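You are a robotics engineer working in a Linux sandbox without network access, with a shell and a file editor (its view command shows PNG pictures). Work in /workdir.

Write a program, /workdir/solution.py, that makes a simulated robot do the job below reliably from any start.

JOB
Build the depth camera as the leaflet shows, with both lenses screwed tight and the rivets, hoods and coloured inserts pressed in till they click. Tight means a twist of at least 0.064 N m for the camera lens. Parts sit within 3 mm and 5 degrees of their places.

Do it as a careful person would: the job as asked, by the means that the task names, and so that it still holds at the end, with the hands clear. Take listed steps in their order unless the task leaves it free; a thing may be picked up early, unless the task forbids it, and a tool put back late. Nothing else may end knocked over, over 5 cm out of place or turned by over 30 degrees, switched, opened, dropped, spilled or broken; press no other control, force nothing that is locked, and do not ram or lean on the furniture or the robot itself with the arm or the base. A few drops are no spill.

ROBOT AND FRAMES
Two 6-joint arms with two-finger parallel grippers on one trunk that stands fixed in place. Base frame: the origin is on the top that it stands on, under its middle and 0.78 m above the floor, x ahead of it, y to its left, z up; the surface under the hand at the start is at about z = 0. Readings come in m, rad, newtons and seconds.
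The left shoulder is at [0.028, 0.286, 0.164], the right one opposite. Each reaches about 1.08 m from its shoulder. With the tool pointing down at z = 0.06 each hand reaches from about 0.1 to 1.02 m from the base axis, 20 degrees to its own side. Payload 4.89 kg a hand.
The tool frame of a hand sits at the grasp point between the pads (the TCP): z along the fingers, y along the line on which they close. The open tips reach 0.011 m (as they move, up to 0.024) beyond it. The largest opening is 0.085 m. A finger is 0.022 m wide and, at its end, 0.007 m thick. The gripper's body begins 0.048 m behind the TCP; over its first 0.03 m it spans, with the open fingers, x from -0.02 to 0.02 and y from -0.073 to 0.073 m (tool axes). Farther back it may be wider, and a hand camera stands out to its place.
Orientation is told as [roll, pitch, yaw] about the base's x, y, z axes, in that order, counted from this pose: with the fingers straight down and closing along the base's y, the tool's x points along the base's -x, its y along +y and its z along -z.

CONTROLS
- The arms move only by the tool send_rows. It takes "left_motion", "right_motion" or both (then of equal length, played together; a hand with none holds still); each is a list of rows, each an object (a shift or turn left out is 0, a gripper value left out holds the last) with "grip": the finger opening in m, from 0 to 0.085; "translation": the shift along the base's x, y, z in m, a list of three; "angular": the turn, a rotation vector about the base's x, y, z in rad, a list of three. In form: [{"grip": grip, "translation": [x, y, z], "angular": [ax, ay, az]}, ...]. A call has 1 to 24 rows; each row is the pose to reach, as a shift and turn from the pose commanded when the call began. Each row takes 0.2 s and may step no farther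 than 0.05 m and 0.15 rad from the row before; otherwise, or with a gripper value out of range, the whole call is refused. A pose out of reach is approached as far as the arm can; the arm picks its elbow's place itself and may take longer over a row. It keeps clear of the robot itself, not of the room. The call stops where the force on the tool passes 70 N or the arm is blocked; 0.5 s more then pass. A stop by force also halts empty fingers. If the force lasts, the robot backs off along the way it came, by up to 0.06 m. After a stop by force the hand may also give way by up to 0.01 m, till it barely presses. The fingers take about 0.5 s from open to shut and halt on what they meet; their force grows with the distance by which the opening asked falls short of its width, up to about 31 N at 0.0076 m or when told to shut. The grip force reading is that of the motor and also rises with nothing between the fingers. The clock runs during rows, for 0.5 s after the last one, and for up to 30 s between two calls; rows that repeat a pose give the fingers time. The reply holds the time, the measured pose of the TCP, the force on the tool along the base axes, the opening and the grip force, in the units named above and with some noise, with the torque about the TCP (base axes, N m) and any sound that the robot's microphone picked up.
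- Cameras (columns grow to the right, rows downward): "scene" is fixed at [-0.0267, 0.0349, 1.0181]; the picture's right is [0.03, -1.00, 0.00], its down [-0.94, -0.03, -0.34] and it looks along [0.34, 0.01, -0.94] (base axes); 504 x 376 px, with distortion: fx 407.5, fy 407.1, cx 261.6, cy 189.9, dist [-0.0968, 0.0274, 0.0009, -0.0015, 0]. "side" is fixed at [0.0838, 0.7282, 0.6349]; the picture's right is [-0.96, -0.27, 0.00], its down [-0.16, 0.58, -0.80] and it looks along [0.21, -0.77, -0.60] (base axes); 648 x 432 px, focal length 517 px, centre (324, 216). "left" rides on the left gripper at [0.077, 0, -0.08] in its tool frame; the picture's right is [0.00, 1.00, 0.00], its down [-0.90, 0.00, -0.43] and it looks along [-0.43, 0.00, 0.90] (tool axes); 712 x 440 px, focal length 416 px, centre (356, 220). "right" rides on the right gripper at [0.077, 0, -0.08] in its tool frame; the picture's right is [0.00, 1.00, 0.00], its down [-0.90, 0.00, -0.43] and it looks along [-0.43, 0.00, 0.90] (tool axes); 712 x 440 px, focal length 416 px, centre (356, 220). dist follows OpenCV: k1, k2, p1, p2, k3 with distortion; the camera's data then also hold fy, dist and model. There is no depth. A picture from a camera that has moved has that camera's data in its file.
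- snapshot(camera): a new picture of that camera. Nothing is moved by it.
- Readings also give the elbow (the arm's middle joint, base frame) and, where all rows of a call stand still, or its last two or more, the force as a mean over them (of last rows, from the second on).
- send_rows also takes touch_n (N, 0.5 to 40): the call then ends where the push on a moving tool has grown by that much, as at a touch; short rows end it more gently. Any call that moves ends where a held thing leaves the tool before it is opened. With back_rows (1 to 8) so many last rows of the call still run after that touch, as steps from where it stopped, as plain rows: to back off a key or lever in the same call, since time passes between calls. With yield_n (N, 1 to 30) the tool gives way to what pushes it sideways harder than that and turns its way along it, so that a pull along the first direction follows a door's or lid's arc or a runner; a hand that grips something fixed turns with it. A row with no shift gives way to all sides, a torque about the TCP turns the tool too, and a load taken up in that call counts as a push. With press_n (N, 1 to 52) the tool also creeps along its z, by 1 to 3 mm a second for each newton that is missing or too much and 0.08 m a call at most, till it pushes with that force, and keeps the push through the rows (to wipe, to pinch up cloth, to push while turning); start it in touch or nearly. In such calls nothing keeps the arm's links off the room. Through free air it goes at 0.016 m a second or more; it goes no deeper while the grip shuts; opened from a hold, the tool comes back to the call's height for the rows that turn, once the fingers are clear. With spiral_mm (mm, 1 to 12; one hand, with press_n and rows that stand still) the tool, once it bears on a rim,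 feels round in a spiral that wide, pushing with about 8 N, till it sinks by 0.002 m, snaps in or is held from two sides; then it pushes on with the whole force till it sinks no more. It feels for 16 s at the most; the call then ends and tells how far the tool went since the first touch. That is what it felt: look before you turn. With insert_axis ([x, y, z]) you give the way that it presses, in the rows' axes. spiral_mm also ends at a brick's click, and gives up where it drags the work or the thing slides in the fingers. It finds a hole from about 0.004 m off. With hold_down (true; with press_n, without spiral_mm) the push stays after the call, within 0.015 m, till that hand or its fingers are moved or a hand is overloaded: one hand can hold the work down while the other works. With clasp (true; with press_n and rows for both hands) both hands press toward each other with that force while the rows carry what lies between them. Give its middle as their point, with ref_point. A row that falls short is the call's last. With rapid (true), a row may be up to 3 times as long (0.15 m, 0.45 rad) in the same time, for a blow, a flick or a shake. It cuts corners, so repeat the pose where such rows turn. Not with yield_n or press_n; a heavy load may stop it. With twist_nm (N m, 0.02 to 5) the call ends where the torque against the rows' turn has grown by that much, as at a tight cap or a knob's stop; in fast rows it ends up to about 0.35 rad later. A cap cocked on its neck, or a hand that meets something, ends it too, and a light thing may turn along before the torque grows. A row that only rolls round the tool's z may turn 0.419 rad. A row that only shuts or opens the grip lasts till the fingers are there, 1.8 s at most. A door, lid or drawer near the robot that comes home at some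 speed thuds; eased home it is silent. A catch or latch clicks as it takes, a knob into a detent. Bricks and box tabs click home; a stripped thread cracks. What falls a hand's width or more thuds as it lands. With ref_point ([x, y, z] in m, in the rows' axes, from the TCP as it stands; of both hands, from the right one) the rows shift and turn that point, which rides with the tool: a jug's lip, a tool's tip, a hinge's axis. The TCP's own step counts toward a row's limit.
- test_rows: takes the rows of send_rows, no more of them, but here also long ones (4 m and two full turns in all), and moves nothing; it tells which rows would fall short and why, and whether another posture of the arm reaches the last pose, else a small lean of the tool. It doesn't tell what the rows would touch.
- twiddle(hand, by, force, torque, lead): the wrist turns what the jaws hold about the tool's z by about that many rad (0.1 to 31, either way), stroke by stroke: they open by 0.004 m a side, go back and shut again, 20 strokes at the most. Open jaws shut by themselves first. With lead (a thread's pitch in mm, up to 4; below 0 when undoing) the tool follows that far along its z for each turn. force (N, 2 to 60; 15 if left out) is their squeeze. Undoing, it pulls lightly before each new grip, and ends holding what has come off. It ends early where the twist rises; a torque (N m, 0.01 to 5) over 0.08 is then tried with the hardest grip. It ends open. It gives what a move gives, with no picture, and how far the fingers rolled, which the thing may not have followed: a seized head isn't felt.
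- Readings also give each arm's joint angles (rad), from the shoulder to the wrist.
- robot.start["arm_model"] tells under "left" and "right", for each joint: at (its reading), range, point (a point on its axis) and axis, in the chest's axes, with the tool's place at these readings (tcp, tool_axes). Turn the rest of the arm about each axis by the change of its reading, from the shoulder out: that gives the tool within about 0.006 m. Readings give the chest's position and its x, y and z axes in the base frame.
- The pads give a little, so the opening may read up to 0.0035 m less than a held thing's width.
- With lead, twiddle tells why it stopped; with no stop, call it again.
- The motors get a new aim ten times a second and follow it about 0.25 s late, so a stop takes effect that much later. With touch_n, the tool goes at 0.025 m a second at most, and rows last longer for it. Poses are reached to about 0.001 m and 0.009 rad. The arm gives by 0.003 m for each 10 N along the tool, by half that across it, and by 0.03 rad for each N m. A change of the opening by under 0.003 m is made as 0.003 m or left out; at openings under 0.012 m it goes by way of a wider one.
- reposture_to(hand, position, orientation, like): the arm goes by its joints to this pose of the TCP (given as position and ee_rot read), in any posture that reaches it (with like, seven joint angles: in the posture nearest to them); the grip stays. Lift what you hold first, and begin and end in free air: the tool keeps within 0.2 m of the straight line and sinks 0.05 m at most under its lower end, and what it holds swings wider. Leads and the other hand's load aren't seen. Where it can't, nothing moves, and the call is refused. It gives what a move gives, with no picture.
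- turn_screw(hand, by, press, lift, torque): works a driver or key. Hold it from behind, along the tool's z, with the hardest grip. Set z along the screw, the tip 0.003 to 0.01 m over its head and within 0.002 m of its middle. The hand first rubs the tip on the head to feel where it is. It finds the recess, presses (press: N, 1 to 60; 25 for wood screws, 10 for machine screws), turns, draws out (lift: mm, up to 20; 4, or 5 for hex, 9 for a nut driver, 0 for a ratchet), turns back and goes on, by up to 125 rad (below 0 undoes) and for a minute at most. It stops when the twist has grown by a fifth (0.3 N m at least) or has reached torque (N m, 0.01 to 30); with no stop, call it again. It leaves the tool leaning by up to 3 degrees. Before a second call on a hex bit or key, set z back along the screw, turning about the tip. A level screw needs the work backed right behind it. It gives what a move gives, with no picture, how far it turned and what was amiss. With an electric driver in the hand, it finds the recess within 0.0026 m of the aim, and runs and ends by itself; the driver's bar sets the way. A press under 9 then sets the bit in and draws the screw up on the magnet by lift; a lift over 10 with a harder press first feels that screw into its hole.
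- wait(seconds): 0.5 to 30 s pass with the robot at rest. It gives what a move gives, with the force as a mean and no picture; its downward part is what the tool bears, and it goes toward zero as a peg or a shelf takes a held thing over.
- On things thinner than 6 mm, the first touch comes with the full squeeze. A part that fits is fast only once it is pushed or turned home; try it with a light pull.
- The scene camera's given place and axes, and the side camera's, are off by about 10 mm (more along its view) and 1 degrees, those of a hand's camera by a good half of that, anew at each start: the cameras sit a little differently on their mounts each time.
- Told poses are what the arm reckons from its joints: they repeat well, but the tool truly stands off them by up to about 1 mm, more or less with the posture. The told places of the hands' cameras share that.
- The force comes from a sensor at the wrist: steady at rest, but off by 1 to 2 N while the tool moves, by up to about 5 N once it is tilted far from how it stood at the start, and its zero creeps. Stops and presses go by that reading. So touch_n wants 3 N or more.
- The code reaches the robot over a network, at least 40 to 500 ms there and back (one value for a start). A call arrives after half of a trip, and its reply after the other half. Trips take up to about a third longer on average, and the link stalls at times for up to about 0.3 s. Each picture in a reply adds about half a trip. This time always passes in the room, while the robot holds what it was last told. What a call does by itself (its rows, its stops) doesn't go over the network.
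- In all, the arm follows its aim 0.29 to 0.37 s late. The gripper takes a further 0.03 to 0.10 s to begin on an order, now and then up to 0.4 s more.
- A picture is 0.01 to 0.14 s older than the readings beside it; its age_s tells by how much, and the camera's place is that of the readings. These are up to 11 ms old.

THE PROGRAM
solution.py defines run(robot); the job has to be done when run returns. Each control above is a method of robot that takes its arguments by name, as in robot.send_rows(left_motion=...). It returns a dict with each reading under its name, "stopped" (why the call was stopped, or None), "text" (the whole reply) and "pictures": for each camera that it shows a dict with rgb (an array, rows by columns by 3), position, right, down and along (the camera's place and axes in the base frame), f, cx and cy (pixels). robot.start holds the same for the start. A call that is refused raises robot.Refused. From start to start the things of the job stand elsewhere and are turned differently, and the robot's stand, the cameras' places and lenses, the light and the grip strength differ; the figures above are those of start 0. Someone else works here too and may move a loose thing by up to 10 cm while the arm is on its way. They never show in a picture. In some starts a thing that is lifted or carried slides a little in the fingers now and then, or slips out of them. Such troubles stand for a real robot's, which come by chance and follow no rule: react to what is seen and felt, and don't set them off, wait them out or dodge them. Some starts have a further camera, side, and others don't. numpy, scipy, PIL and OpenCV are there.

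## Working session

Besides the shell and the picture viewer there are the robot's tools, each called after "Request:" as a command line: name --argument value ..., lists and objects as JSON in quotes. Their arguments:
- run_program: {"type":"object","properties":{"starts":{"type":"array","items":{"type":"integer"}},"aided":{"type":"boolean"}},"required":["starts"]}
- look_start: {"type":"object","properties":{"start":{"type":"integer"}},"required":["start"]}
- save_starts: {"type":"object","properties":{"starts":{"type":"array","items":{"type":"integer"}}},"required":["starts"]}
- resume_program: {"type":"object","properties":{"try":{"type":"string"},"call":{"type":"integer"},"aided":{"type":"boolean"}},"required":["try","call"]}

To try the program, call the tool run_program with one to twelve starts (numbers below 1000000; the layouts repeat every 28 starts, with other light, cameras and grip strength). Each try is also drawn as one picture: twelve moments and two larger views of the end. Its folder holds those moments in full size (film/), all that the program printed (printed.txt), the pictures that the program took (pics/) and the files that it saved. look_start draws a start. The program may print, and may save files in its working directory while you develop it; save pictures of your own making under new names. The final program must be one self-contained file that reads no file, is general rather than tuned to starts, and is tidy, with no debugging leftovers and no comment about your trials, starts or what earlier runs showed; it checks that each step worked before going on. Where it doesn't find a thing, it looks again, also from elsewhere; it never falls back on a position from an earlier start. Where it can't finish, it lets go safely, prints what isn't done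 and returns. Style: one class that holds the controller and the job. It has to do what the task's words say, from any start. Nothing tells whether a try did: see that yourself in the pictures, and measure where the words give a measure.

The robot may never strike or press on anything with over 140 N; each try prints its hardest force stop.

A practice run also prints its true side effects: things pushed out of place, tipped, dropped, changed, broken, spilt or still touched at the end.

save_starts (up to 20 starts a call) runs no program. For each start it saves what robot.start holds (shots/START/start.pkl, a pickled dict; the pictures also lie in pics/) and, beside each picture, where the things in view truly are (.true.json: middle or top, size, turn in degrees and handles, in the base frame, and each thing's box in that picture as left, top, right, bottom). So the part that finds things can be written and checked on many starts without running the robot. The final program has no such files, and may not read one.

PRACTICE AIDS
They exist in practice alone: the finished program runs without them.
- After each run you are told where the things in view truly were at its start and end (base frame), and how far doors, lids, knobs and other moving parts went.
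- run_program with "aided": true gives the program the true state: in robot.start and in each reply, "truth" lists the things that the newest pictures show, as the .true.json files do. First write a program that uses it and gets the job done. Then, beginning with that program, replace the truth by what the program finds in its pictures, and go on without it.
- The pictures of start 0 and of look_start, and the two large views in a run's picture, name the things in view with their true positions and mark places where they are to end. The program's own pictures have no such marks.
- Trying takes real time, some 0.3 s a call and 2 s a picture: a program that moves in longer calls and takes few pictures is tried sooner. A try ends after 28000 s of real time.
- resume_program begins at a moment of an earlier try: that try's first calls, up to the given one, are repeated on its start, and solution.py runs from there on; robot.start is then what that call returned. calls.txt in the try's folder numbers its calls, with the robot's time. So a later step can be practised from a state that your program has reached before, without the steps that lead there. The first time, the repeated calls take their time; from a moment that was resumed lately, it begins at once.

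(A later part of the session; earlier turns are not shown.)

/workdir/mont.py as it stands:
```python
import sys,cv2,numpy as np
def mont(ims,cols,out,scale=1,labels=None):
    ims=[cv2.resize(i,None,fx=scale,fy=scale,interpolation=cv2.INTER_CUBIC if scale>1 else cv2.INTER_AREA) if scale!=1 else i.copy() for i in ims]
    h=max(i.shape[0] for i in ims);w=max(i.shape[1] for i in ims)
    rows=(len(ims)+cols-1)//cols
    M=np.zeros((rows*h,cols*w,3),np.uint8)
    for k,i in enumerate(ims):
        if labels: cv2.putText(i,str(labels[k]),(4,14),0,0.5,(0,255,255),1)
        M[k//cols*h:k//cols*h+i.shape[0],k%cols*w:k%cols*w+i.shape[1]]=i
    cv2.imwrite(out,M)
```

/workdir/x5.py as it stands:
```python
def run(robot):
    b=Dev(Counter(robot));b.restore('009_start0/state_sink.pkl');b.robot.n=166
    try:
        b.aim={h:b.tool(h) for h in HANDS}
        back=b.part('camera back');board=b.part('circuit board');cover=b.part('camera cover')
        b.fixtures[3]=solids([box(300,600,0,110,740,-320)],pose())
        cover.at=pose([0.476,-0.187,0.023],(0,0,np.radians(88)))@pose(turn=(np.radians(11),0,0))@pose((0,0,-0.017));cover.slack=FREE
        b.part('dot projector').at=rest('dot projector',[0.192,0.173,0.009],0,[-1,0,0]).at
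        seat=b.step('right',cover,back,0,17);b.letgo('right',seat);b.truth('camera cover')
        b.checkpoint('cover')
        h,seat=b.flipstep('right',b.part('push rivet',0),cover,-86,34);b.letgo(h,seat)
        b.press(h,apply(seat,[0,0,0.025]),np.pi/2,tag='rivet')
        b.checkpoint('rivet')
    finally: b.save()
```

```bash
cd /workdir && ls && wc -l src/* xbase.py x5.py dev.py && cat src/a_geometry.py src/b_arm.py
```

```text
an_probe.py
build.py
cal0.py
cal1.py
cal_004.npy
cal_004b.npy
dev.py
geo.py
kin0.py
m1.py
mont.py
pics
runs
shots
solution.py
src
start0
t.py
truthtab.py
view
x2.py
x3.py
x4.py
x5.py
x6.py
xbase.py
xlib.py
  156 src/a_geometry.py
  133 src/b_arm.py
  148 src/c_vision.py
   75 src/d_parts.py
   38 src/e_find.py
  292 src/m_class.py
  109 xbase.py
   14 x5.py
   61 dev.py
 1026 total
"""Builds the depth camera of the leaflet with two arms and their hand cameras.

Poses are 4 x 4 matrices in the base frame. Every part has its origin in the middle of its
underside and its z axis upward, as it sits in the finished camera.
"""
import itertools
import re
from types import SimpleNamespace as Record

import cv2
import numpy as np
from scipy.spatial.transform import Rotation

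MM = 0.001
UP = np.array([0.0, 0.0, 1.0])
HANDS = ("left", "right")


# ---------------------------------------------------------------- poses and solids

def pose(shift=(0, 0, 0), turn=(0, 0, 0)):
    """The pose with this origin, turned by this rotation vector."""
    out = np.eye(4)
    out[:3, :3] = cv2.Rodrigues(np.array(turn, float))[0]
    out[:3, 3] = shift
    return out


def frame(origin, x, z):
    """The pose with this origin and z axis whose x axis lies nearest to x."""
    z = unit(z)
    x = unit(x - np.dot(x, z) * z)
    out = np.eye(4)
    out[:3] = np.column_stack([x, np.cross(z, x), z, origin])
    return out


def unit(v):
    return v / (np.linalg.norm(v, axis=-1, keepdims=True) + 1e-12)


def inverse(at):
    return np.linalg.inv(at)


def apply(at, points):
    return np.asarray(points) @ at[:3, :3].T + at[:3, 3]


def shifted(at, shift):
    return pose(shift) @ at


def turn_between(a, b):
    return Rotation.from_matrix(b[:3, :3] @ a[:3, :3].T).as_rotvec()


def angle_between(a, b):
    return np.arccos(np.clip(np.dot(unit(a), unit(b)), -1, 1))


def blend(a, b, share):
    """The pose this share of the straight way from a to b."""
    out = pose(turn=share * turn_between(a, b)) @ a
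    out[:3, 3] = a[:3, 3] + share * (b[:3, 3] - a[:3, 3])
    return out


def heading(angle):
    return np.array([np.cos(angle), np.sin(angle), 0.0])


def box(length, width, bottom, top, x=0.0, y=0.0):
    """A block, in millimetres; without height it is an outline drawn on a face."""
    return np.array([x, y, (bottom + top) / 2, length / 2, width / 2, (top - bottom) / 2, 0]) * MM


def disc(diameter, bottom, top, x=0.0, y=0.0):
    """An upright cylinder, in millimetres; without height it is a circle drawn on a face."""
    return box(diameter, diameter, bottom, top, x, y) + [0, 0, 0, 0, 0, 0, 1]


def solids(pieces, at):
    """The pieces that have a height, placed at a pose: rows of centre, half size, roundness, axes."""
    pieces = np.array([piece for piece in pieces if piece[5] > 0])
    axes = np.tile(at[:3, :3].ravel(), (len(pieces), 1))
    return np.hstack([apply(at, pieces[:, :3]), pieces[:, 3:], axes])


def joined(groups):
    return np.vstack([np.zeros((0, 16)), *groups])


def in_solid_axes(bodies, vectors, origin=1.0):
    """Points (or, with origin 0, directions) in the axes of each solid: shape (point, solid, 3)."""
    axes = bodies[:, 7:].reshape(-1, 3, 3)
    turned = (vectors @ axes.transpose(1, 0, 2).reshape(3, -1)).reshape(len(vectors), -1, 3)
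    return turned - origin * np.einsum("mi,mij->mj", bodies[:, :3], axes)


def distances(bodies, points):
    """Signed distance of each point from each solid."""
    local = np.abs(in_solid_axes(bodies, points))
    is_round = bodies[:, 6] > 0
    a = np.where(is_round, np.hypot(local[..., 0], local[..., 1]), local[..., 0]) - bodies[:, 3]
    b = np.where(is_round, -1.0, local[..., 1] - bodies[:, 4])
    c = local[..., 2] - bodies[:, 5]
    outside = np.sqrt(np.maximum(a, 0) ** 2 + np.maximum(b, 0) ** 2 + np.maximum(c, 0) ** 2)
    return outside + np.minimum(np.maximum(np.maximum(a, b), c), 0)


def hidden(bodies, points, eye):
    """Tells for each point whether a solid stands between it and the eye."""
    if not len(bodies) or not len(points):
        return np.zeros(len(points), bool)
    start = in_solid_axes(bodies, points)
    ray = in_solid_axes(bodies, eye - points, 0.0) + 1e-12
    half = np.maximum(bodies[:, 3:6] - 0.12 * MM, 0.05 * MM)
    middle, spread = -start / ray, np.abs(half / ray)
    enter, leave = (middle - spread).max(2), (middle + spread).min(2)
    flat = (ray[..., :2] ** 2).sum(2)
    nearest = -(start[..., :2] * ray[..., :2]).sum(2) / flat
    chord = nearest ** 2 - ((start[..., :2] ** 2).sum(2) - half[:, 0] ** 2) / flat
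    chord = np.where(bodies[:, 6] > 0, np.sqrt(np.maximum(chord, 0)), np.inf)
    enter, leave = np.maximum(enter, nearest - chord), np.minimum(leave, nearest + chord)
    return ((enter < leave) & (leave > 0) & (enter < 0.95)).any(1)


def shape(pieces, spacing=1.5, **facts):
    """A part's model: its pieces, points along their edges, and what else is known of it."""
    points, tangents, owners = [], [], []

    def add(owner, along, tangent):
        points.append(along)
        tangents.append(np.broadcast_to(tangent, along.shape))
        owners.append(np.full(len(along), owner))

    for owner, piece in enumerate(pieces):
        centre, half = piece[:3], piece[3:6]
        if piece[6]:
            count = max(10, int(2 * np.pi * half[0] / (spacing * MM)))
            rim = np.array([heading(a) for a in np.arange(count) * 2 * np.pi / count])
            for level in {-half[2], half[2]}:
                add(owner, centre + rim * half[0] + level * UP, np.cross(UP, rim))
            continue
        for axis, direction in enumerate(np.eye(3)):
            count = int(2 * half[axis] / (spacing * MM) - 0.5)
            steps = (np.arange(count) - (count - 1) / 2) * spacing * MM
            for corner in {tuple(half * signs * (1 - direction)) for signs in itertools.product((-1, 1), repeat=3)}:
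                add(owner, centre + corner + steps[:, None] * direction, direction)
    table = np.array(pieces)
    low, high = (table[:, :3] - table[:, 3:6]).min(0), (table[:, :3] + table[:, 3:6]).max(0)
    return Record(pieces=pieces, points=np.vstack(points), tangents=np.vstack(tangents),
                  owners=np.concatenate(owners), spacing=spacing * MM, height=high[2], size=high - low,
                  middle=(low + high) / 2, radius=np.linalg.norm(high - low) / 2, **facts)


# ---------------------------------------------------------------- the arms

SHOULDER = np.array([0.06, -0.42, 0.164])       # of the right arm; the left one is its mirror image
UPPER_ARM, FOREARM, WRIST_SIDE, WRIST_OUT, WRIST_TO_TCP = 0.425, 0.392, 0.134, 0.1, 0.242
JOINT_LOW = np.array([-2.9, -1.6, 0.2, -1.05, 0.3, -2.98])
JOINT_HIGH = np.array([2.9, 1.9, 2.74, 4.65, 2.84, 2.98])
PARKED = np.array([0.1, -0.45, 1.05, 0.6, np.pi / 2, 0.1])
MIRROR = {"right": np.array([1.0, 1, 1]), "left": np.array([1.0, -1, 1])}
CAMERA_MOUNT = frame((0.077, 0, -0.08), np.array([0.0, 1, 0]), np.array([-0.43, 0, 0.9028]))
POINTING_DOWN = pose(turn=(0, np.pi, 0))
PAD_HALF_WIDTH = 0.011
TRUNK = joined([solids([disc(104, 0, 45), box(190, 64, 45, 118, -18)], pose()),
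                solids([disc(44, 0, 900)], pose((0.022, 0, 0.1), (0, -0.2, 0)))])


def tool_down(place, yaw=0.0, lean=0.0):
    """The tool at a place, pointing down; lean turns it about the line on which the fingers close."""
    return pose(place, yaw * UP) @ pose(turn=(0, lean, 0)) @ POINTING_DOWN


def tip_reach(opening):
    """How far the fingertips reach beyond the TCP."""
    return np.sqrt(0.0572 ** 2 - (opening / 2 - 0.0055) ** 2) - 0.0327


def joints_for(hand, tools):
    """Joint angles for tool poses, with the elbow up; NaN where there are none within the limits."""
    tools = np.reshape(tools, (-1, 4, 4))
    x, z, place = (tools[:, :3, k] * MIRROR[hand] for k in (0, 2, 3))
    wrist = place - WRIST_TO_TCP * z - SHOULDER
    with np.errstate(invalid="ignore"):
        swing = np.arctan2(wrist[:, 1], wrist[:, 0]) - np.arcsin(WRIST_SIDE / np.hypot(wrist[:, 0], wrist[:, 1]))
        ahead = np.column_stack([np.cos(swing), np.sin(swing), 0 * swing])
        side = np.cross(UP, ahead)
        out = unit(np.cross(z, side))
        wrist = wrist - WRIST_OUT * out
        far, high = (wrist * ahead).sum(1), wrist[:, 2]
        elbow = np.arccos((far ** 2 + high ** 2 - UPPER_ARM ** 2 - FOREARM ** 2) / (2 * UPPER_ARM * FOREARM))
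        lift = np.arctan2(far, high) - np.arctan2(FOREARM * np.sin(elbow), UPPER_ARM + FOREARM * np.cos(elbow))
        joints = np.column_stack([swing, lift, elbow, lift + elbow + np.arctan2(out[:, 2], (out * ahead).sum(1)),
                                  np.arccos((z * side).sum(1)),
                                  np.arctan2((x * np.cross(out, z)).sum(1), -(x * out).sum(1))])
        joints[~((joints > JOINT_LOW) & (joints < JOINT_HIGH)).all(1)] = np.nan
    return joints


def arm_links(hand, joints):
    """The tool poses at these joint angles, and the links as (start, end, radius, number of balls)."""
    swing, lift, elbow, nod, sway, roll = np.reshape(joints, (-1, 6)).T[..., None]
    ahead = np.hstack([np.cos(swing), np.sin(swing), 0 * swing])
    side = np.cross(UP, ahead)
    out = np.cos(lift + elbow - nod) * ahead - np.sin(lift + elbow - nod) * UP
    z = np.sin(sway) * np.cross(side, out) + np.cos(sway) * side
    x = np.sin(roll) * np.cross(out, z) - np.cos(roll) * out
    shoulder = SHOULDER + 0 * side
    bend = shoulder + UPPER_ARM * (np.sin(lift) * ahead + np.cos(lift) * UP)
    wrist = bend + FOREARM * (np.sin(lift + elbow) * ahead + np.cos(lift + elbow) * UP)
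    palm = wrist + WRIST_SIDE * side + WRIST_OUT * out
    links = [(shoulder - 0.15 * UP, shoulder + 0.02 * UP, 0.066, 5),
             (shoulder + 0.05 * side, shoulder + 0.158 * side, 0.06, 4),
             (shoulder + 0.138 * side, bend + 0.138 * side, 0.052, 12),
             (bend + 0.027 * side, bend + 0.147 * side, 0.056, 4),
             (bend + 0.007 * side, wrist + 0.007 * side, 0.04, 13),
             (wrist - 0.013 * side, wrist + 0.127 * side, 0.042, 5),
             (wrist + WRIST_SIDE * side, palm, 0.042, 4),
             (palm - 0.02 * z, palm + 0.11 * z, 0.042, 5)]
    flip = MIRROR[hand]
    tools = np.tile(np.eye(4), (len(z), 1, 1))
    tools[:, :3] = np.stack([x * flip, np.cross(z * flip, x * flip), z * flip, (palm + WRIST_TO_TCP * z) * flip], 2)
    return tools, [(start * flip, end * flip, radius, count) for start, end, radius, count in links]


def gripper_balls(opening):
    """Balls (x, y, z, radius) in the tool's axes that fill out the gripper and its camera."""
    tip, half = tip_reach(opening) / MM, opening / 2 / MM
    finger = [(x, half + y, tip, 0) for x in (-11, -4, 4, 11) for y in (0, 7)]
    finger += [(x, half + 6, tip - back, 6) for x in (-5.5, 5.5) for back in (9, 20, 32)]
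    finger += [(0, half + 14, tip - 53, 17), (0, 49 + half / 4, -63, 18), (0, 45 + half / 4, -82, 18), (0, 22, -74, 27)]
    body = [(0, 0, -112, 40), (80, 0, -98, 25), (52, 0, -116, 12), (-42, 0, -102, 27)]
    return np.array(finger + [(x, -y, z, r) for x, y, z, r in finger] + body) * MM


def gripper_solids(tool, opening):
    tip, half = tip_reach(opening) / MM, opening / 2 / MM
    pieces = [box(40, 84, -103, -48), disc(76, -260, -103), box(34, 36, -115, -82, 80), box(20, 40, -121, -83, -47)]
    for side in (-1, 1):
        pieces += [box(22, 7, tip - 38, tip, 0, side * (half + 3.5)), box(16, 6, tip - 40, tip - 6, 0, side * (half + 10)),
                   box(34, 30, -60, tip - 40, 0, side * (half + 17)), box(32, 36, -92, -40, 0, side * (49 + half / 4))]
    return solids(pieces, tool)


def arm_balls(hand, joints, gripper):
    """The centres, radii and link numbers of balls that fill out the arm and its gripper."""
    tools, links = arm_links(hand, joints)
    centres = [start[:, None] + np.linspace(0, 1, count)[:, None] * (end - start)[:, None]
               for start, end, _, count in links]
    centres.append(gripper[:, :3] @ tools[:, :3, :3].transpose(0, 2, 1) + tools[:, None, :3, 3])
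    counts = [link[3] for link in links]
    radii = np.concatenate([np.repeat([link[2] for link in links], counts), gripper[:, 3]])
    return np.concatenate(centres, 1), radii, np.repeat(np.arange(9), counts + [len(gripper)])


def ball_gaps(centres, radii, other_centres, other_radii):
    """The narrowest gap between two sets of balls, for each posture."""
    squares = ((centres ** 2).sum(-1)[..., None] + (other_centres ** 2).sum(-1)[..., None, :]
               - 2 * centres @ np.swapaxes(other_centres, -1, -2))
    return (np.sqrt(np.maximum(squares, 0)) - radii[:, None] - other_radii).min((-1, -2))



def straight(start, end, step=0.04, turn_step=0.12):
    """Poses on the straight way from start to end."""
    count = int(max(np.linalg.norm(end[:3, 3] - start[:3, 3]) / step,
                    np.linalg.norm(turn_between(start, end)) / turn_step)) + 1
    return [blend(start, end, (k + 1) / count) for k in range(count)]


def sweep(hand, start, end, step=0.04, turn_step=0.12):
    """Tool poses on the way from one posture to another along which all joints turn evenly."""
    shares = np.linspace(0, 1, 41)
    tools = arm_links(hand, start + shares[:, None] * (end - start))[0]
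    turns = (Rotation.from_matrix(tools[1:, :3, :3]) * Rotation.from_matrix(tools[:-1, :3, :3]).inv()).magnitude()
    effort = np.maximum(np.linalg.norm(np.diff(tools[:, :3, 3], axis=0), axis=1) / step, turns / turn_step)
    effort = np.concatenate([[0], np.cumsum(np.maximum(effort, np.abs(end - start).max() / 40 / 0.16) + 1e-9)])
    shares = np.interp(np.linspace(0, effort[-1], int(effort[-1]) + 2)[1:], effort, shares)
    return list(arm_links(hand, start + shares[:, None] * (end - start))[0])


def aiming(tool, point, distance):
    """The tool shifted so that its camera looks at a point from this distance."""
    camera = tool @ CAMERA_MOUNT
    return shifted(tool, point - distance * camera[:3, 2] - camera[:3, 3])
```

```bash
cd /workdir && cat src/c_vision.py src/d_parts.py src/e_find.py
```

```text
# ---------------------------------------------------------------- pictures

FREE = (0.02, 0.02, 0.02, 0.3, 0.3, 0.3)             # slack of a fit: shifts in m, turns in rad
LEVEL = (0.02, 0.02, 0.0003, 0.0003, 0.0003, 0.3)


def make_view(picture, hand):
    """A picture prepared for edge search, with the camera pose that the robot tells."""
    rgb = picture["rgb"]
    told = frame(picture["position"], np.array(picture["right"]), np.array(picture["along"]))
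    tone = cv2.GaussianBlur(np.log(rgb.astype(np.float32) + 25), (0, 0), 0.8)
    slope = np.linalg.norm(np.diff(tone[::4], axis=1), axis=2)
    return Record(hand=hand, rgb=rgb, tone=tone, told=told, camera=told, focal=picture["f"],
                  centre=np.array([picture["cx"], picture["cy"]]) - 0.5, blockers=joined([]),
                  grain=max(0.012, 2.5 * np.median(slope)), edge_maps={})


def project(view, points):
    local = (np.asarray(points) - view.camera[:3, 3]) @ view.camera[:3, :3]
    return local[..., :2] / np.maximum(local[..., 2:], 1e-3) * view.focal + view.centre


def rays(view, pixels):
    flat = (np.asarray(pixels, float) - view.centre) / view.focal
    return np.concatenate([flat, np.ones_like(flat[..., :1])], -1) @ view.camera[:3, :3].T


def on_level(view, pixels, height):
    """Where the rays through these pixels meet a level plane."""
    ray, eye = rays(view, pixels), view.camera[:3, 3]
    return eye + ray * ((height - eye[2]) / np.minimum(ray[..., 2:], -1e-3))


def inside(view, pixels, border=3):
    rows, columns = view.rgb.shape[:2]
    return ((pixels >= border) & (pixels < [columns - border, rows - border])).all(-1)


def sample(image, pixels):
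    """The image at a two-dimensional array of pixel positions."""
    return cv2.remap(image, pixels.astype(np.float32), None, cv2.INTER_LINEAR, borderMode=cv2.BORDER_REPLICATE)


def outline(model, at, view, others=None):
    """The model's edge points that a view shows (in the part's axes), their pixels and normals."""
    eye = view.camera[:3, 3]
    local_eye = apply(inverse(at), eye)
    points, tangents, owners = [model.points], [model.tangents], [model.owners]
    for owner, piece in enumerate(model.pieces):
        toward = (local_eye - piece[:3]) * [1, 1, 0]
        far = np.linalg.norm(toward)
        if piece[6] and piece[5] > MM and far > 1.5 * piece[3]:
            count = max(2, int(2 * piece[5] / model.spacing))
            levels = ((np.arange(count) + 0.5) / count * 2 - 1)[:, None] * piece[5] * UP
            for side in (-1, 1):
                rim = heading(np.arctan2(toward[1], toward[0]) + side * np.arccos(piece[3] / far))
                points.append(piece[:3] + piece[3] * rim + levels)
                tangents.append(np.tile(UP, (count, 1)))
                owners.append(np.full(count, owner))
    points, tangents, owners = np.vstack(points), np.vstack(tangents), np.concatenate(owners)
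    world = apply(at, points)
    pixels = project(view, world)
    along = project(view, world + tangents @ at[:3, :3].T * 1e-5) - pixels
    lengths = np.linalg.norm(along, axis=1) * 1e5 * np.linalg.norm(world - eye, axis=1) / view.focal
    bodies = joined([view.blockers] + ([] if others is None else [others]))
    if len(bodies):
        line = apply(at, model.middle) + np.linspace(0, 1, 25)[:, None] * (eye - apply(at, model.middle))
        bodies = bodies[distances(bodies, line).min(0) < model.radius + 0.012]
    keep = np.flatnonzero(inside(view, pixels) & (lengths > 0.25))
    keep = keep[~hidden(joined([solids(model.pieces, at), bodies]), world[keep], eye)]
    return Record(points=points[keep], pixels=pixels[keep], normals=unit(along[keep])[:, ::-1] * [1, -1],
                  lengths=np.minimum(lengths[keep], 1), owners=owners[keep])


def edge_peaks(view, pixels, normals, reach):
    """Along each normal: where the picture has edges that run the right way, and how clear they are."""
    steps = np.arange(-reach - 2, reach + 3.0)
    line = pixels[:, None] + steps[:, None] * normals[:, None]
    side = (normals[:, ::-1] * [1, -1])[:, None]
    a, b, c = (sample(view.tone, line + k * side) for k in (-1.2, 0, 1.2))
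    mean = (a + b + c) / 3
    across = np.linalg.norm(mean[:, 2:] - mean[:, :-2], axis=2) / 2
    lengthwise = np.linalg.norm(c - a, axis=2)[:, 2:-2] / 2.4
    before, here, after = across[:, :-2], across[:, 1:-1], across[:, 2:]
    offsets = steps[2:-2] + np.clip((after - before) / (2 * (2 * here - before - after) + 1e-9), -0.5, 0.5)
    strength = np.maximum(here - 1.2 * lengthwise, 0)
    clear = strength ** 2 / (strength ** 2 + view.grain ** 2) * ((here > before) & (here >= after))
    return offsets, clear * np.minimum(1, 0.25 + 2.5 * here / (here.max(1, keepdims=True) + 1e-9))


def edge_slopes(view, world, normals, pivot):
    """How far edge points move along their normals as they shift, and turn about a pivot."""
    axes = view.camera[:3, :3]
    local = (world - view.camera[:3, 3]) @ axes
    depth = local[:, 2:]
    shift = np.hstack([normals, -(normals * local[:, :2]).sum(1, keepdims=True) / depth]) * view.focal / depth @ axes.T
    return np.hstack([shift, np.cross(world - pivot, shift)])


def match_edges(offsets, clear, moved, blur):
    """The likely distance from each model point to its edge, and the trust in it."""
    gaps = offsets - moved[:, None]
    weights = clear * np.exp(-0.5 * (gaps / blur) ** 2)
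    total = weights.sum(1)
    return (weights * gaps).sum(1) / (total + 1e-9), total / (total + 0.15)


def fit(model, at, views, blurs=(4, 2, 1), others=None, slack=FREE, expected=None, remount=False):
    """Moves a model till its edges lie on those of the views.

    slack is how far the part may be shifted and turned from the expected pose, in that pose's axes.
    With remount, the camera that took all the views is moved on its mount as well.
    The result tells the pose, the share of its edges that were found, and their surplus in mm.
    """
    expected = at if expected is None else expected
    axes = np.eye(12)
    axes[:6, :6] = np.kron(np.eye(2), expected[:3, :3])
    mount_slack = np.repeat((0.01, 0.01) if remount else (1e-7, 1e-7), 3)
    stiffness = axes @ np.diag(1 / np.square([*slack, *mount_slack])) @ axes.T
    for blur in blurs:
        pivot = apply(at, model.middle)
        slopes, peaks, lengths = [], [], []
        for view in views:
            edge = outline(model, at, view, others)
            if len(edge.points):
                world = apply(at, edge.points)
                of_camera = edge_slopes(view, world, edge.normals, view.camera[:3, 3])
                slopes.append(np.hstack([edge_slopes(view, world, edge.normals, pivot),
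                                         -of_camera @ np.kron(np.eye(2), view.camera[:3, :3])]))
                peaks.append(edge_peaks(view, edge.pixels, edge.normals, int(2.5 * blur + 1)))
                lengths.append(edge.lengths)
        if not slopes:
            return Record(at=at, share=0.0, surplus=0.0, seen=0.0)
        slopes, lengths = np.vstack(slopes), np.concatenate(lengths)
        offsets, clear = (np.vstack(column) for column in zip(*peaks))
        off = np.concatenate([pivot - apply(expected, model.middle), turn_between(expected, at), np.zeros(6)])
        step = np.zeros(12)
        for width in blur * np.array([1, 1, 0.85, 0.85, 0.7, 0.7]):
            gaps, trust = match_edges(offsets, clear, slopes @ step, width)
            weighted = slopes.T * trust * lengths / (4 * width ** 2)
            step += np.linalg.solve(weighted @ slopes + stiffness, weighted @ gaps - stiffness @ (off + step))
        at = pose(pivot + step[:3], step[3:6]) @ shifted(at, -pivot)
        for view in views if remount else ():
            view.camera = view.camera @ pose(step[6:9], step[9:])
    hits = (clear * np.exp(-0.5 * (offsets - (slopes @ step)[:, None]) ** 2)).max(1)
    return Record(at=at, share=np.average(hits, weights=lengths), seen=lengths.sum() * model.spacing / MM,
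                  surplus=lengths @ (hits - 0.4) * model.spacing / MM)


# ---------------------------------------------------------------- the parts
# symmetry: in how many turns about its z axis a part looks the same (0: it is round).
# tips: how high above its origin the fingertips stay when they put it in.
# split: below this height one hand holds it when it is handed to the other.
# entry: how far above its seat it first meets the assembly.

def both_ends(make, x):
    return [make(-x), make(x)]


POSTS = shape([disc(13, 21, 42.3, -86), disc(10, 21, 42.3, 86), *both_ends(lambda x: disc(5.3, 42.5, 42.5, x), 86)], 0.7)
BACK = shape([box(199.4, 55.4, 0, 16.7), box(190, 45.8, 16.7, 21), *POSTS.pieces],
             name="camera back", symmetry=1, tips=4, entry=0)
BOARD = shape([box(188, 44, 0, 2.6), *both_ends(lambda x: box(30.8, 30.8, 2.6, 8, x), 52),
               *both_ends(lambda x: box(24.8, 24.8, 8, 8, x), 52), disc(24.8, 2.6, 8, -16), disc(18.8, 8, 8, -16),
               box(26.8, 34.8, 2.6, 8, 16), box(20.8, 28.8, 8, 8, 16), disc(14.8, 2.6, 2.6, -86), disc(11.8, 2.6, 2.6, 86)],
              name="circuit board", symmetry=1, tips=-2.5, entry=22)
COVER = shape([box(200, 56, 0, 30), *both_ends(lambda x: disc(24, 30, 34, x), 52),
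               *both_ends(lambda x: disc(16, 34, 34, x), 52), *both_ends(lambda x: disc(6, 30, 30, x), 86),
               disc(12, 30, 30, -16), disc(8, 30, 30, 16)],
              name="camera cover", symmetry=1, tips=12, entry=26)
SENSOR = shape([box(24, 24, 0.5, 18), box(12, 12, 18, 18)], 1.2,
               name="image sensor", symmetry=4, tips=8, split=7, entry=5)
PROJECTOR = shape([disc(18, 1, 18), disc(7.5, 18, 18)], 1.2,
                  name="dot projector", symmetry=0, tips=8, split=7, entry=5)
SINK = shape([box(20, 28, 0, 17), *(box(1.6, 28, 17, 17, 3.067 * k) for k in range(-3, 4))], 1.6,
             name="heat sink", symmetry=2, tips=8, split=7, entry=5)
RIVET = shape([disc(16, 13, 24.5), disc(5.4, 0, 13)], 1.0, name="push rivet", symmetry=0, tips=15.5, split=11, entry=13)
WINDOW = shape([disc(18, 4, 15.5), disc(11.6, 0, 4)], 1.0,
               name="projector window", symmetry=0, tips=6.5, split=8.5, entry=4)
STATUS = shape([disc(13, 4, 15.5), disc(7.6, 0, 4)], 0.8, name="status lens", symmetry=0, tips=6.5, split=8.5, entry=4)
LENS = shape([disc(27.6, 8, 30), disc(15.6, 0, 8), disc(21, 30, 30)], 1.4,
             name="camera lens", symmetry=0, tips=19, split=17, entry=8)
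HOOD = shape([disc(36, 0, 34), disc(29, 34, 34), disc(29, 0, 0)], name="lens hood", symmetry=0, tips=18, split=16, entry=26)

# The leaflet's steps: each part with its seat (x and z, in mm) in the axes of the camera back.
STEPS = [(BACK, 0, 0), (BOARD, 0, 21), (SENSOR, -52, 24), (SENSOR, 52, 24), (PROJECTOR, -16, 24), (SINK, 16, 24),
         (COVER, 0, 17), (RIVET, -86, 34), (RIVET, 86, 34), (WINDOW, -16, 43), (STATUS, 16, 43),
         (LENS, -52, 43), (LENS, 52, 43), (HOOD, -52, 47), (HOOD, 52, 47)]
MAT_HEIGHT = 0.006


def turns_of(model, count=24):
    """The turns about its own axis that leave a part looking the same."""
    count = model.symmetry or count
    return [pose(turn=UP * 2 * np.pi * k / count) for k in range(count)]


def grips_from_above(model, tips=None):
    """Grips with which a part can be put in: the tool in the part's axes, the width held, and a cost."""
    long = model.size[0] > 0.1
    grips = []
    for turn in turns_of(model) if model.symmetry in (0, 4) else [pose(), pose(turn=UP * np.pi)]:
        for lean, along in itertools.product((0, -0.2, 0.2, -0.4, 0.4), (0, -0.025, 0.025) if long else (0,)):
            width = model.size[1]
            corner = np.array([along + np.sign(lean) * 0.005, 0, (tips or model.tips) * MM])
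            tool = tool_down(corner, 0, lean) @ pose((np.sign(lean) * PAD_HALF_WIDTH, 0, -tip_reach(width)))
            grips.append(Record(tool=turn @ tool, width=width, cost=8 * abs(lean) + 60 * abs(along)))
    return grips


def grips_from_below(model):
    """Grips on the lower end of a part that leave its upper end free for the other hand."""
    grips = []
    for turn in turns_of(model) if model.symmetry == 0 else turns_of(SENSOR):
        across = 1 if abs(turn[0, 0]) > 0.5 else 0
        width = max(2 * piece[3 + across] for piece in model.pieces if piece[2] - piece[5] < model.split * MM)
        for slant, side, depth in itertools.product((0.55, 0.8, 1.05, 1.3, np.pi / 2), (-1, 1), (0.35, 0.12)):
            radial = -depth * model.size[:2].min() * np.cos(2 * slant)
            tool = pose((side * radial, 0, model.split * MM), (0, side * slant, 0))
            tool = tool @ pose((side * PAD_HALF_WIDTH, 0, -tip_reach(width)))
            grips.append(Record(tool=turn @ tool, width=width, cost=8 * (0.35 - depth)))
    return grips


# ---------------------------------------------------------------- finding things

def green_patch(view, near):
    """Middle, heading and length of the green patch that the circuit board makes near this pose."""
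    red, green, blue = np.moveaxis(view.tone, 2, 0)
    mask = ((green - red > 0.06) & (green - blue > 0.02)).astype(np.uint8)
    area = np.zeros_like(mask)
    corners = apply(near, [[x, y, 0] for x, y in ((-0.12, -0.045), (0.12, -0.045), (0.12, 0.045), (-0.12, 0.045))])
    cv2.fillConvexPoly(area, project(view, corners).astype(np.int32), 1)
    mask = cv2.morphologyEx(cv2.morphologyEx(mask * area, cv2.MORPH_OPEN, np.ones((3, 3))), cv2.MORPH_CLOSE, np.ones((9, 9)))
    contours = cv2.findContours(mask, cv2.RETR_EXTERNAL, cv2.CHAIN_APPROX_NONE)[0]
    if not contours:
        return near[:3, 3], 0.0, 0.0
    rim = on_level(view, max(contours, key=cv2.contourArea)[:, 0], near[2, 3] + 0.002)
    middle, size, degrees = cv2.minAreaRect(rim[:, :2].astype(np.float32))
    return np.array([*middle, rim[0, 2]]), np.radians(degrees + 90 * (size[0] < size[1])), max(size)


def mount_from_board(views, near):
    """Corrects the camera of these views of the circuit board and finds the board."""
    for _ in range(2):
        rows, gaps, turns = [0.05 * np.eye(5)], [0.05 * np.array([0, 0, 0, *near[:2, 3]])], 0
        for view in views:
            middle, yaw, length = green_patch(view, near)
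            if abs(length / BOARD.size[0] - 1) < 0.13:
                ray = middle - view.camera[:3, 3]
                slide = (np.eye(3) - np.outer(ray / ray[2], UP))[:2]
                rows += [np.hstack([-slide @ view.camera[:3, :3], np.eye(2)]), [[*view.camera[2, :3], 0, 0]]]
                gaps += [middle[:2], [-ray[2] * (BOARD.size[0] / length - 1)]]
                turns += np.exp(2j * yaw)
        solution = np.linalg.lstsq(np.vstack(rows), np.concatenate(gaps), rcond=None)[0]
        for view in views:
            view.camera = view.camera @ pose(solution[:3])
    guesses = [pose((*solution[3:], near[2, 3]), (np.angle(turns) / 2 + half) * UP) for half in (0, np.pi)]
    found = [fit(BOARD, at, views, (3, 2), slack=LEVEL) for at in guesses]
    return fit(BOARD, max(found, key=lambda one: one.share).at, views, (3, 3, 2, 1.5, 1, 1), remount=True)
```

```bash
cd /workdir && cat src/m_class.py
```

```text
# ---------------------------------------------------------------- the controller and the job

class Setback(Exception):
    """A move or a step that did not come off."""


def other(hand):
    return HANDS[1 - HANDS.index(hand)]


class CameraBuilder:
    def __init__(self, robot):
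        self.robot = robot
        self.reading = robot.start
        self.mount = {hand: np.eye(4) for hand in HANDS}     # true camera pose in the told one
        self.aim = {hand: self.tool(hand) for hand in HANDS}    # the pose last commanded
        self.held = {hand: None for hand in HANDS}
        self.parts = []
        self.fixtures = []
        self.mat = None

    # ------------------------------------------------------------ state

    def tool(self, hand):
        turn = Rotation.from_euler("xyz", self.reading[hand + "_ee_rot"]).as_rotvec()
        return pose(self.reading[hand + "_position"], turn) @ POINTING_DOWN

    def joints(self, hand):
        return np.delete(self.reading[hand + "_joint angles"], 2)

    def opening(self, hand):
        return float(np.clip(self.reading[hand + "_gripper_width"], 0, 0.085))

    def obstacles(self, *but):
        """The solids of all that stands on the table, but for these parts and those in the hands."""
        loose = [part for part in self.parts if not any(part is one for one in (*but, *self.held.values()))]
        return joined(self.fixtures + [solids(part.model.pieces, part.at) for part in loose])

    def hand_balls(self, hand, opening=None):
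        """Balls that fill out the gripper and what it holds."""
        balls = gripper_balls(self.opening(hand) if opening is None else opening)
        part = self.held[hand]
        if part is None:
            return balls
        points = apply(part.in_hand, part.model.points[::len(part.model.points) // 60 + 1])
        return np.vstack([balls, np.column_stack([points, np.zeros(len(points))])])

    def room(self, hand, joints, balls, bodies, other_joints=None):
        """For each posture: the gap to the solids and the table; negative where the robot is in its own way."""
        joints = np.reshape(joints, (-1, 6))
        gaps = np.full(len(joints), -1.0)
        valid = np.flatnonzero(((joints > JOINT_LOW) & (joints < JOINT_HIGH)).all(1))
        if not len(valid):
            return gaps
        centres, radii, links = arm_balls(hand, joints[valid], balls)
        other_joints = self.joints(other(hand)) if other_joints is None else other_joints
        other_centres, other_radii, other_links = arm_balls(other(hand), other_joints, self.hand_balls(other(hand)))
        far, near, moving = links >= 6, links <= 2, links > 1
        arm, other_arm = radii > 0.02, other_radii > 0.02
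        own = np.minimum.reduce([
            ball_gaps(centres[:, far], radii[far], centres[:, near], radii[near]) - 0.028,
            ball_gaps(centres[:, arm], radii[arm], other_centres[0], other_radii) - 0.028,
            ball_gaps(centres, radii, other_centres[0, other_arm], other_radii[other_arm]) - 0.028])
        centres, radii = centres[:, moving], radii[moving]
        flat = centres.reshape(-1, 3)
        each = centres[..., 2] - radii
        low = np.flatnonzero(each < 0.33)
        if len(low) and len(bodies):
            each.flat[low] = np.minimum(each.flat[low], distances(bodies, flat[low]).min(1) - radii[low % len(radii)])
        trunk = (distances(TRUNK, flat).min(1).reshape(each.shape) - radii).min(1) - 0.008
        gaps[valid] = np.where(np.minimum(own, trunk) > 0, each.min(1), -1.0)
        return gaps

    # ------------------------------------------------------------ moves

    def send(self, hand, poses, grip=None, **options):
        """Takes the tool through these poses; tells why it stopped on the way, or None."""
        poses = list(poses)
        while poses:
            start, rows = self.aim[hand], []
            while poses and len(rows) < 24 and (not rows or np.linalg.norm(rows[-1]["angular"]) < 1.9):
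                at = poses.pop(0)
                rows.append({"translation": (at[:3, 3] - start[:3, 3]).tolist(), "angular": turn_between(start, at).tolist()})
                if grip is not None:
                    rows[-1]["grip"] = float(np.clip(grip, 0, 0.085))
            self.reading = self.robot.send_rows(**{hand + "_motion": rows}, **options)
            stopped = self.reading["stopped"] or ("out of reach" if "out of reach" in self.reading["text"] else None)
            self.aim[hand] = self.tool(hand) if stopped else at
            if stopped:
                return stopped
        return None

    def grip(self, hand, opening):
        self.reading = self.robot.send_rows(**{hand + "_motion": [{"grip": float(np.clip(opening, 0, 0.085))}]})

    def glide(self, hand, target, step=0.02, **options):
        return self.send(hand, straight(self.aim[hand], target, step) + [target], **options)

    def nudge(self, hand, shift, step=0.02, **options):
        return self.glide(hand, shifted(self.aim[hand], shift), step, **options)

    def settle(self, hand, target, tip, tolerance=0.00025):
        """Brings a point that rides with the tool to the line that it has at the target, along the tool's z.

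        The arm leaves out steps of under half a millimetre, so it steps aside and comes back.
        """
        for attempt in range(10):
            error = apply(target, tip) - apply(self.tool(hand), tip)
            error -= (error @ target[:3, 2]) * target[:3, 2]
            if np.linalg.norm(error) < tolerance * (1 + attempt / 10):
                return
            aim = shifted(self.aim[hand], error / 2)
            aside = shifted(aim, 0.002 * np.sign(error) * (np.abs(error) > tolerance / 2))
            self.send(hand, [aside, aside, aim])

    def route(self, hand, target, margin=0.025):
        """Tool poses that lead to the target clear of everything, or None."""
        start, balls, bodies = self.aim[hand], self.hand_balls(hand), self.obstacles()
        first, last = self.joints(hand), joints_for(hand, target)[0]
        at_ends = self.room(hand, [first, last], balls, bodies)
        if at_ends[1] < 0:
            return None

        def clear(poses):
            joints = np.vstack([first, joints_for(hand, poses)])
            if np.isnan(joints).any() or np.abs(np.diff(joints, axis=0)).max() > 0.5:
                return False
            joints = (joints[:-1, None] + np.array([1, 2, 3])[:, None] / 3 * np.diff(joints, axis=0)[:, None]).reshape(-1, 6)
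            places = arm_links(hand, joints)[0][:, :3, 3]
            away = np.linalg.norm(places[:, None] - [start[:3, 3], target[:3, 3]], axis=2)
            wanted = np.minimum(margin, (np.maximum(at_ends, -0.004) - 0.002 + 0.2 * away).min(1))
            gaps = self.room(hand, joints, balls, bodies)
            return ((gaps > wanted) | ((at_ends[0] == -1) & (away[:, 0] < 0.05))).all()

        def ways():
            if np.linalg.norm(target[:3, 3] - start[:3, 3]) < 0.15 and np.abs(last - first).max() < 1:
                yield straight(start, target, 0.03)
            yield sweep(hand, first, last)
            for rises in sorted(itertools.product((0, 0.04, 0.09, 0.16, 0.28), repeat=2), key=sum)[1:]:
                up, over = shifted(start, rises[0] * UP), shifted(target, rises[1] * UP)
                ends = joints_for(hand, [up, over])
                if not np.isnan(ends).any():
                    yield straight(start, up) + [up] + sweep(hand, *ends) + [over] + straight(over, target)
            vias = (first + last) / 2 + np.random.default_rng(0).normal(0, 1, (400, 6)) * [0.5, 0.4, 0.5, 0.5, 0.3, 0.6]
            vias = vias[self.room(hand, vias, balls, bodies) > 2 * margin]
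            for via in sorted(vias, key=lambda via: np.linalg.norm(via - first) + np.linalg.norm(via - last))[:40]:
                for rise in (0.0, 0.07):
                    up, over = shifted(start, rise * UP), shifted(target, rise * UP)
                    ends = joints_for(hand, [up, over])
                    if not np.isnan(ends).any():
                        there = sweep(hand, ends[0], via)
                        yield straight(start, up) + there + there[-1:] + sweep(hand, via, ends[1]) + straight(over, target)

        return next((poses for poses in ways() if clear(poses)), None)

    def travel(self, hand, target, grip=None):
        poses = self.route(hand, target)
        if poses is None:
            raise Setback("no clear way for the %s hand" % hand)
        stopped = self.send(hand, poses + [target], grip)
        if stopped:
            raise Setback("the %s hand stopped on its way: %s" % (hand, stopped))

    def park(self, hand):
        if np.abs(self.joints(hand) - PARKED).max() > 0.1:
            self.travel(hand, arm_links(hand, PARKED)[0][0])

    # ------------------------------------------------------------ looking

    def look(self, hand):
        view = make_view(self.robot.snapshot(camera=hand)["pictures"][hand], hand)
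        view.camera = view.told @ self.mount[hand]
        view.blockers = joined([gripper_solids(self.tool(one), self.opening(one)) for one in HANDS])
        return view

    def free_poses(self, hand, tools, margin=0.02):
        """Those of the tool poses that the hand can take with this margin."""
        gaps = self.room(hand, joints_for(hand, tools), self.hand_balls(hand), self.obstacles())
        return [tool for tool, gap in zip(tools, gaps) if gap > margin]

    def look_from(self, hand, tools):
        views = []
        for tool in self.free_poses(hand, tools):
            self.travel(hand, tool)
            views.append(self.look(hand))
        return views

    def calibrate(self, hand, board):
        """Finds how the hand's camera sits on its mount from pictures of the circuit board."""
        middle = apply(board.at, BOARD.middle)
        across = np.arctan2(board.at[1, 0], board.at[0, 0]) + np.pi / 2
        across = (across + np.pi / 2) % np.pi - np.pi / 2
        stances = [(-1.45, 0.0, 0.28, 0.1), (-1.45, 0.3, 0.3, -0.1), (-0.6, 0.0, 0.24, 0.0), (0.0, 0.45, 0.22, 0.0),
                   (0.0, -0.15, 0.22, 0.0), (1.45, 0.3, 0.3, 0.1), (1.45, 0.0, 0.28, -0.1)]
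        tools = [aiming(tool_down(middle, across + yaw, lean), middle, far) @ pose((-0.1 * far, aside, 0))
                 for yaw, lean, far, aside in stances]
        views = self.look_from(hand, tools)
        found = mount_from_board(views, board.at)
        self.mount[hand] = inverse(views[0].told) @ views[0].camera
        board.at = found.at
        return views, found

    def measure(self, hand, part, tool, slack=FREE):
        """Looks at a part from beside and along the way that this tool pose takes to it."""
        middle = apply(part.at, part.model.middle)
        far = max(0.16, 2.5 * part.model.radius)
        last = aiming(tool, middle, far)
        wide = [last @ pose((0, side * 0.055, -0.015)) for side in (-1, 1)]
        views = self.look_from(hand, wide + [last])
        found = fit(part.model, part.at, views, (6, 4, 2, 1, 1), self.obstacles(part), slack)
        return views, found

    # ------------------------------------------------------------ handling

    def reachable(self, hand, tools, width, opening, bodies, back_off=0.05):
        """For each tool pose: how much room the hand has to come in with this opening and close to this width."""
        tools = np.array(tools)
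        gaps = self.room(hand, joints_for(hand, tools), gripper_balls(width), bodies, PARKED)
        for depth in (0, back_off / 2, back_off):
            free = np.flatnonzero(gaps > 0)
            joints = joints_for(hand, tools[free] @ pose((0, 0, -depth)))
            gaps[free] = np.minimum(gaps[free], self.room(hand, joints, gripper_balls(opening), bodies, PARKED))
        return gaps

    def take(self, hand, part, grip, opening):
        """Closes the fingers on a part and lifts it."""
        target = part.at @ grip.tool
        self.travel(hand, target @ pose((0, 0, -0.045)), opening)
        self.glide(hand, target @ pose((0, 0, -0.012)), 0.012, touch_n=8)
        stopped = self.glide(hand, target, 0.004, touch_n=6)
        self.grip(hand, 0)
        part.in_hand = inverse(self.tool(hand)) @ part.at
        self.held[hand] = part
        print("took", part.model.name, stopped, self.opening(hand), self.reading[hand + "_force"], show(inverse(target) @ self.tool(hand)))
        self.nudge(hand, 0.04 * UP, 0.012)

    def release(self, hand, opening):
        part = self.held[hand]
        part.at = self.tool(hand) @ part.in_hand
        self.grip(hand, opening)
        self.held[hand] = None

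    def meeting(self, giver, part, in_hand, width):
        """Poses of both tools at which the other hand can take a part from the giver, and its grip."""
        taker, random = other(giver), np.random.default_rng(0)
        grips = [grip for grip in grips_from_above(part.model, part.model.split + 1.5) if grip.cost == 0]
        fingers = gripper_solids(inverse(in_hand), width)
        balls = gripper_balls(grips[0].width + 0.014)
        grips = [grip for grip in grips if (distances(fingers, apply(grip.tool, balls[:, :3])).min(1) > balls[:, 3] - MM).all()]
        count = 20000
        places = np.tile(np.eye(4), (count, 1, 1))
        places[:, :3, :3] = Rotation.random(count, random_state=random).as_matrix()
        places[:, :3, 3] = self.mat[:3, 3] * [1, 0.5, 0] + random.uniform([-0.02, -0.15, 0.12], [0.15, 0.15, 0.3], (count, 3))
        picks = random.integers(len(grips), size=count)
        tools = places @ inverse(in_hand), places @ np.array([grip.tool for grip in grips])[picks]
        joints = joints_for(giver, tools[0]), joints_for(taker, tools[1])
        costs = sum(0.4 * np.abs(one[:, 5]) + np.square(one[:, 4] - np.pi / 2) + 2 * np.square(1 + tool[:, 2, 2])
                    for one, tool in zip(joints, tools))
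        costs += 8 * places[:, 2, 3] + 2 * np.abs((tools[0][:, :3, 1] * tools[1][:, :3, 1]).sum(1))
        bodies = self.obstacles(part)
        for k in np.argsort(costs)[:150]:
            way = joints_for(taker, [tools[1][k] @ pose((0, 0, -back)) for back in (0, 0.04, 0.08)])
            out = joints_for(giver, [tools[0][k] @ pose((0, 0, -back)) for back in (0, 0.05)])
            if (self.room(taker, way, balls, bodies, joints[0][k]).min() > 0.025
                    and self.room(giver, out, gripper_balls(width + 0.02), bodies, joints[1][k]).min() > 0.025):
                return tools[0][k], tools[1][k], grips[picks[k]]
        raise Setback("no place to hand over the " + part.model.name)

    def hand_over(self, giver):
        part, taker = self.held[giver], other(giver)
        offer, _, grip = self.meeting(giver, part, part.in_hand, self.opening(giver))
        self.travel(giver, offer)
        part.at = self.tool(giver) @ part.in_hand
        self.grip(taker, grip.width + 0.024)
        target = part.at @ grip.tool
        views = self.look_from(taker, [target @ pose(shift) for shift in ((0, -0.04, -0.07), (0, 0.04, -0.07), (-0.01, 0, -0.035))])
        found = fit(part.model, part.at, views, (6, 4, 2, 1, 1), slack=(0.003, 0.003, 0.003, 0.08, 0.08, 0.03))
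        print("  offered", len(views), found.share, show(inverse(part.at) @ found.at))
        part.at = found.at
        target = part.at @ grip.tool
        self.glide(taker, target @ pose((0, 0, -0.015)), 0.008, grip=grip.width + 0.012)
        self.settle(taker, target, np.array([0, 0, 0.02]), 0.0004)
        print(self.glide(taker, self.aim[taker] @ pose((0, 0, np.linalg.norm(target[:3, 3] - self.tool(taker)[:3, 3]))), 0.003, touch_n=5))
        in_hand = inverse(self.tool(taker)) @ part.at
        self.grip(taker, 0)
        print("  both", self.opening(taker), self.reading[taker + "_force"], self.reading[giver + "_force"], show(inverse(target) @ self.tool(taker)))
        self.release(giver, self.opening(giver) + 0.016)
        part.in_hand, self.held[taker] = in_hand, part
        self.glide(giver, self.aim[giver] @ pose((0, 0, -0.05)), 0.012)
        return taker, grip
```

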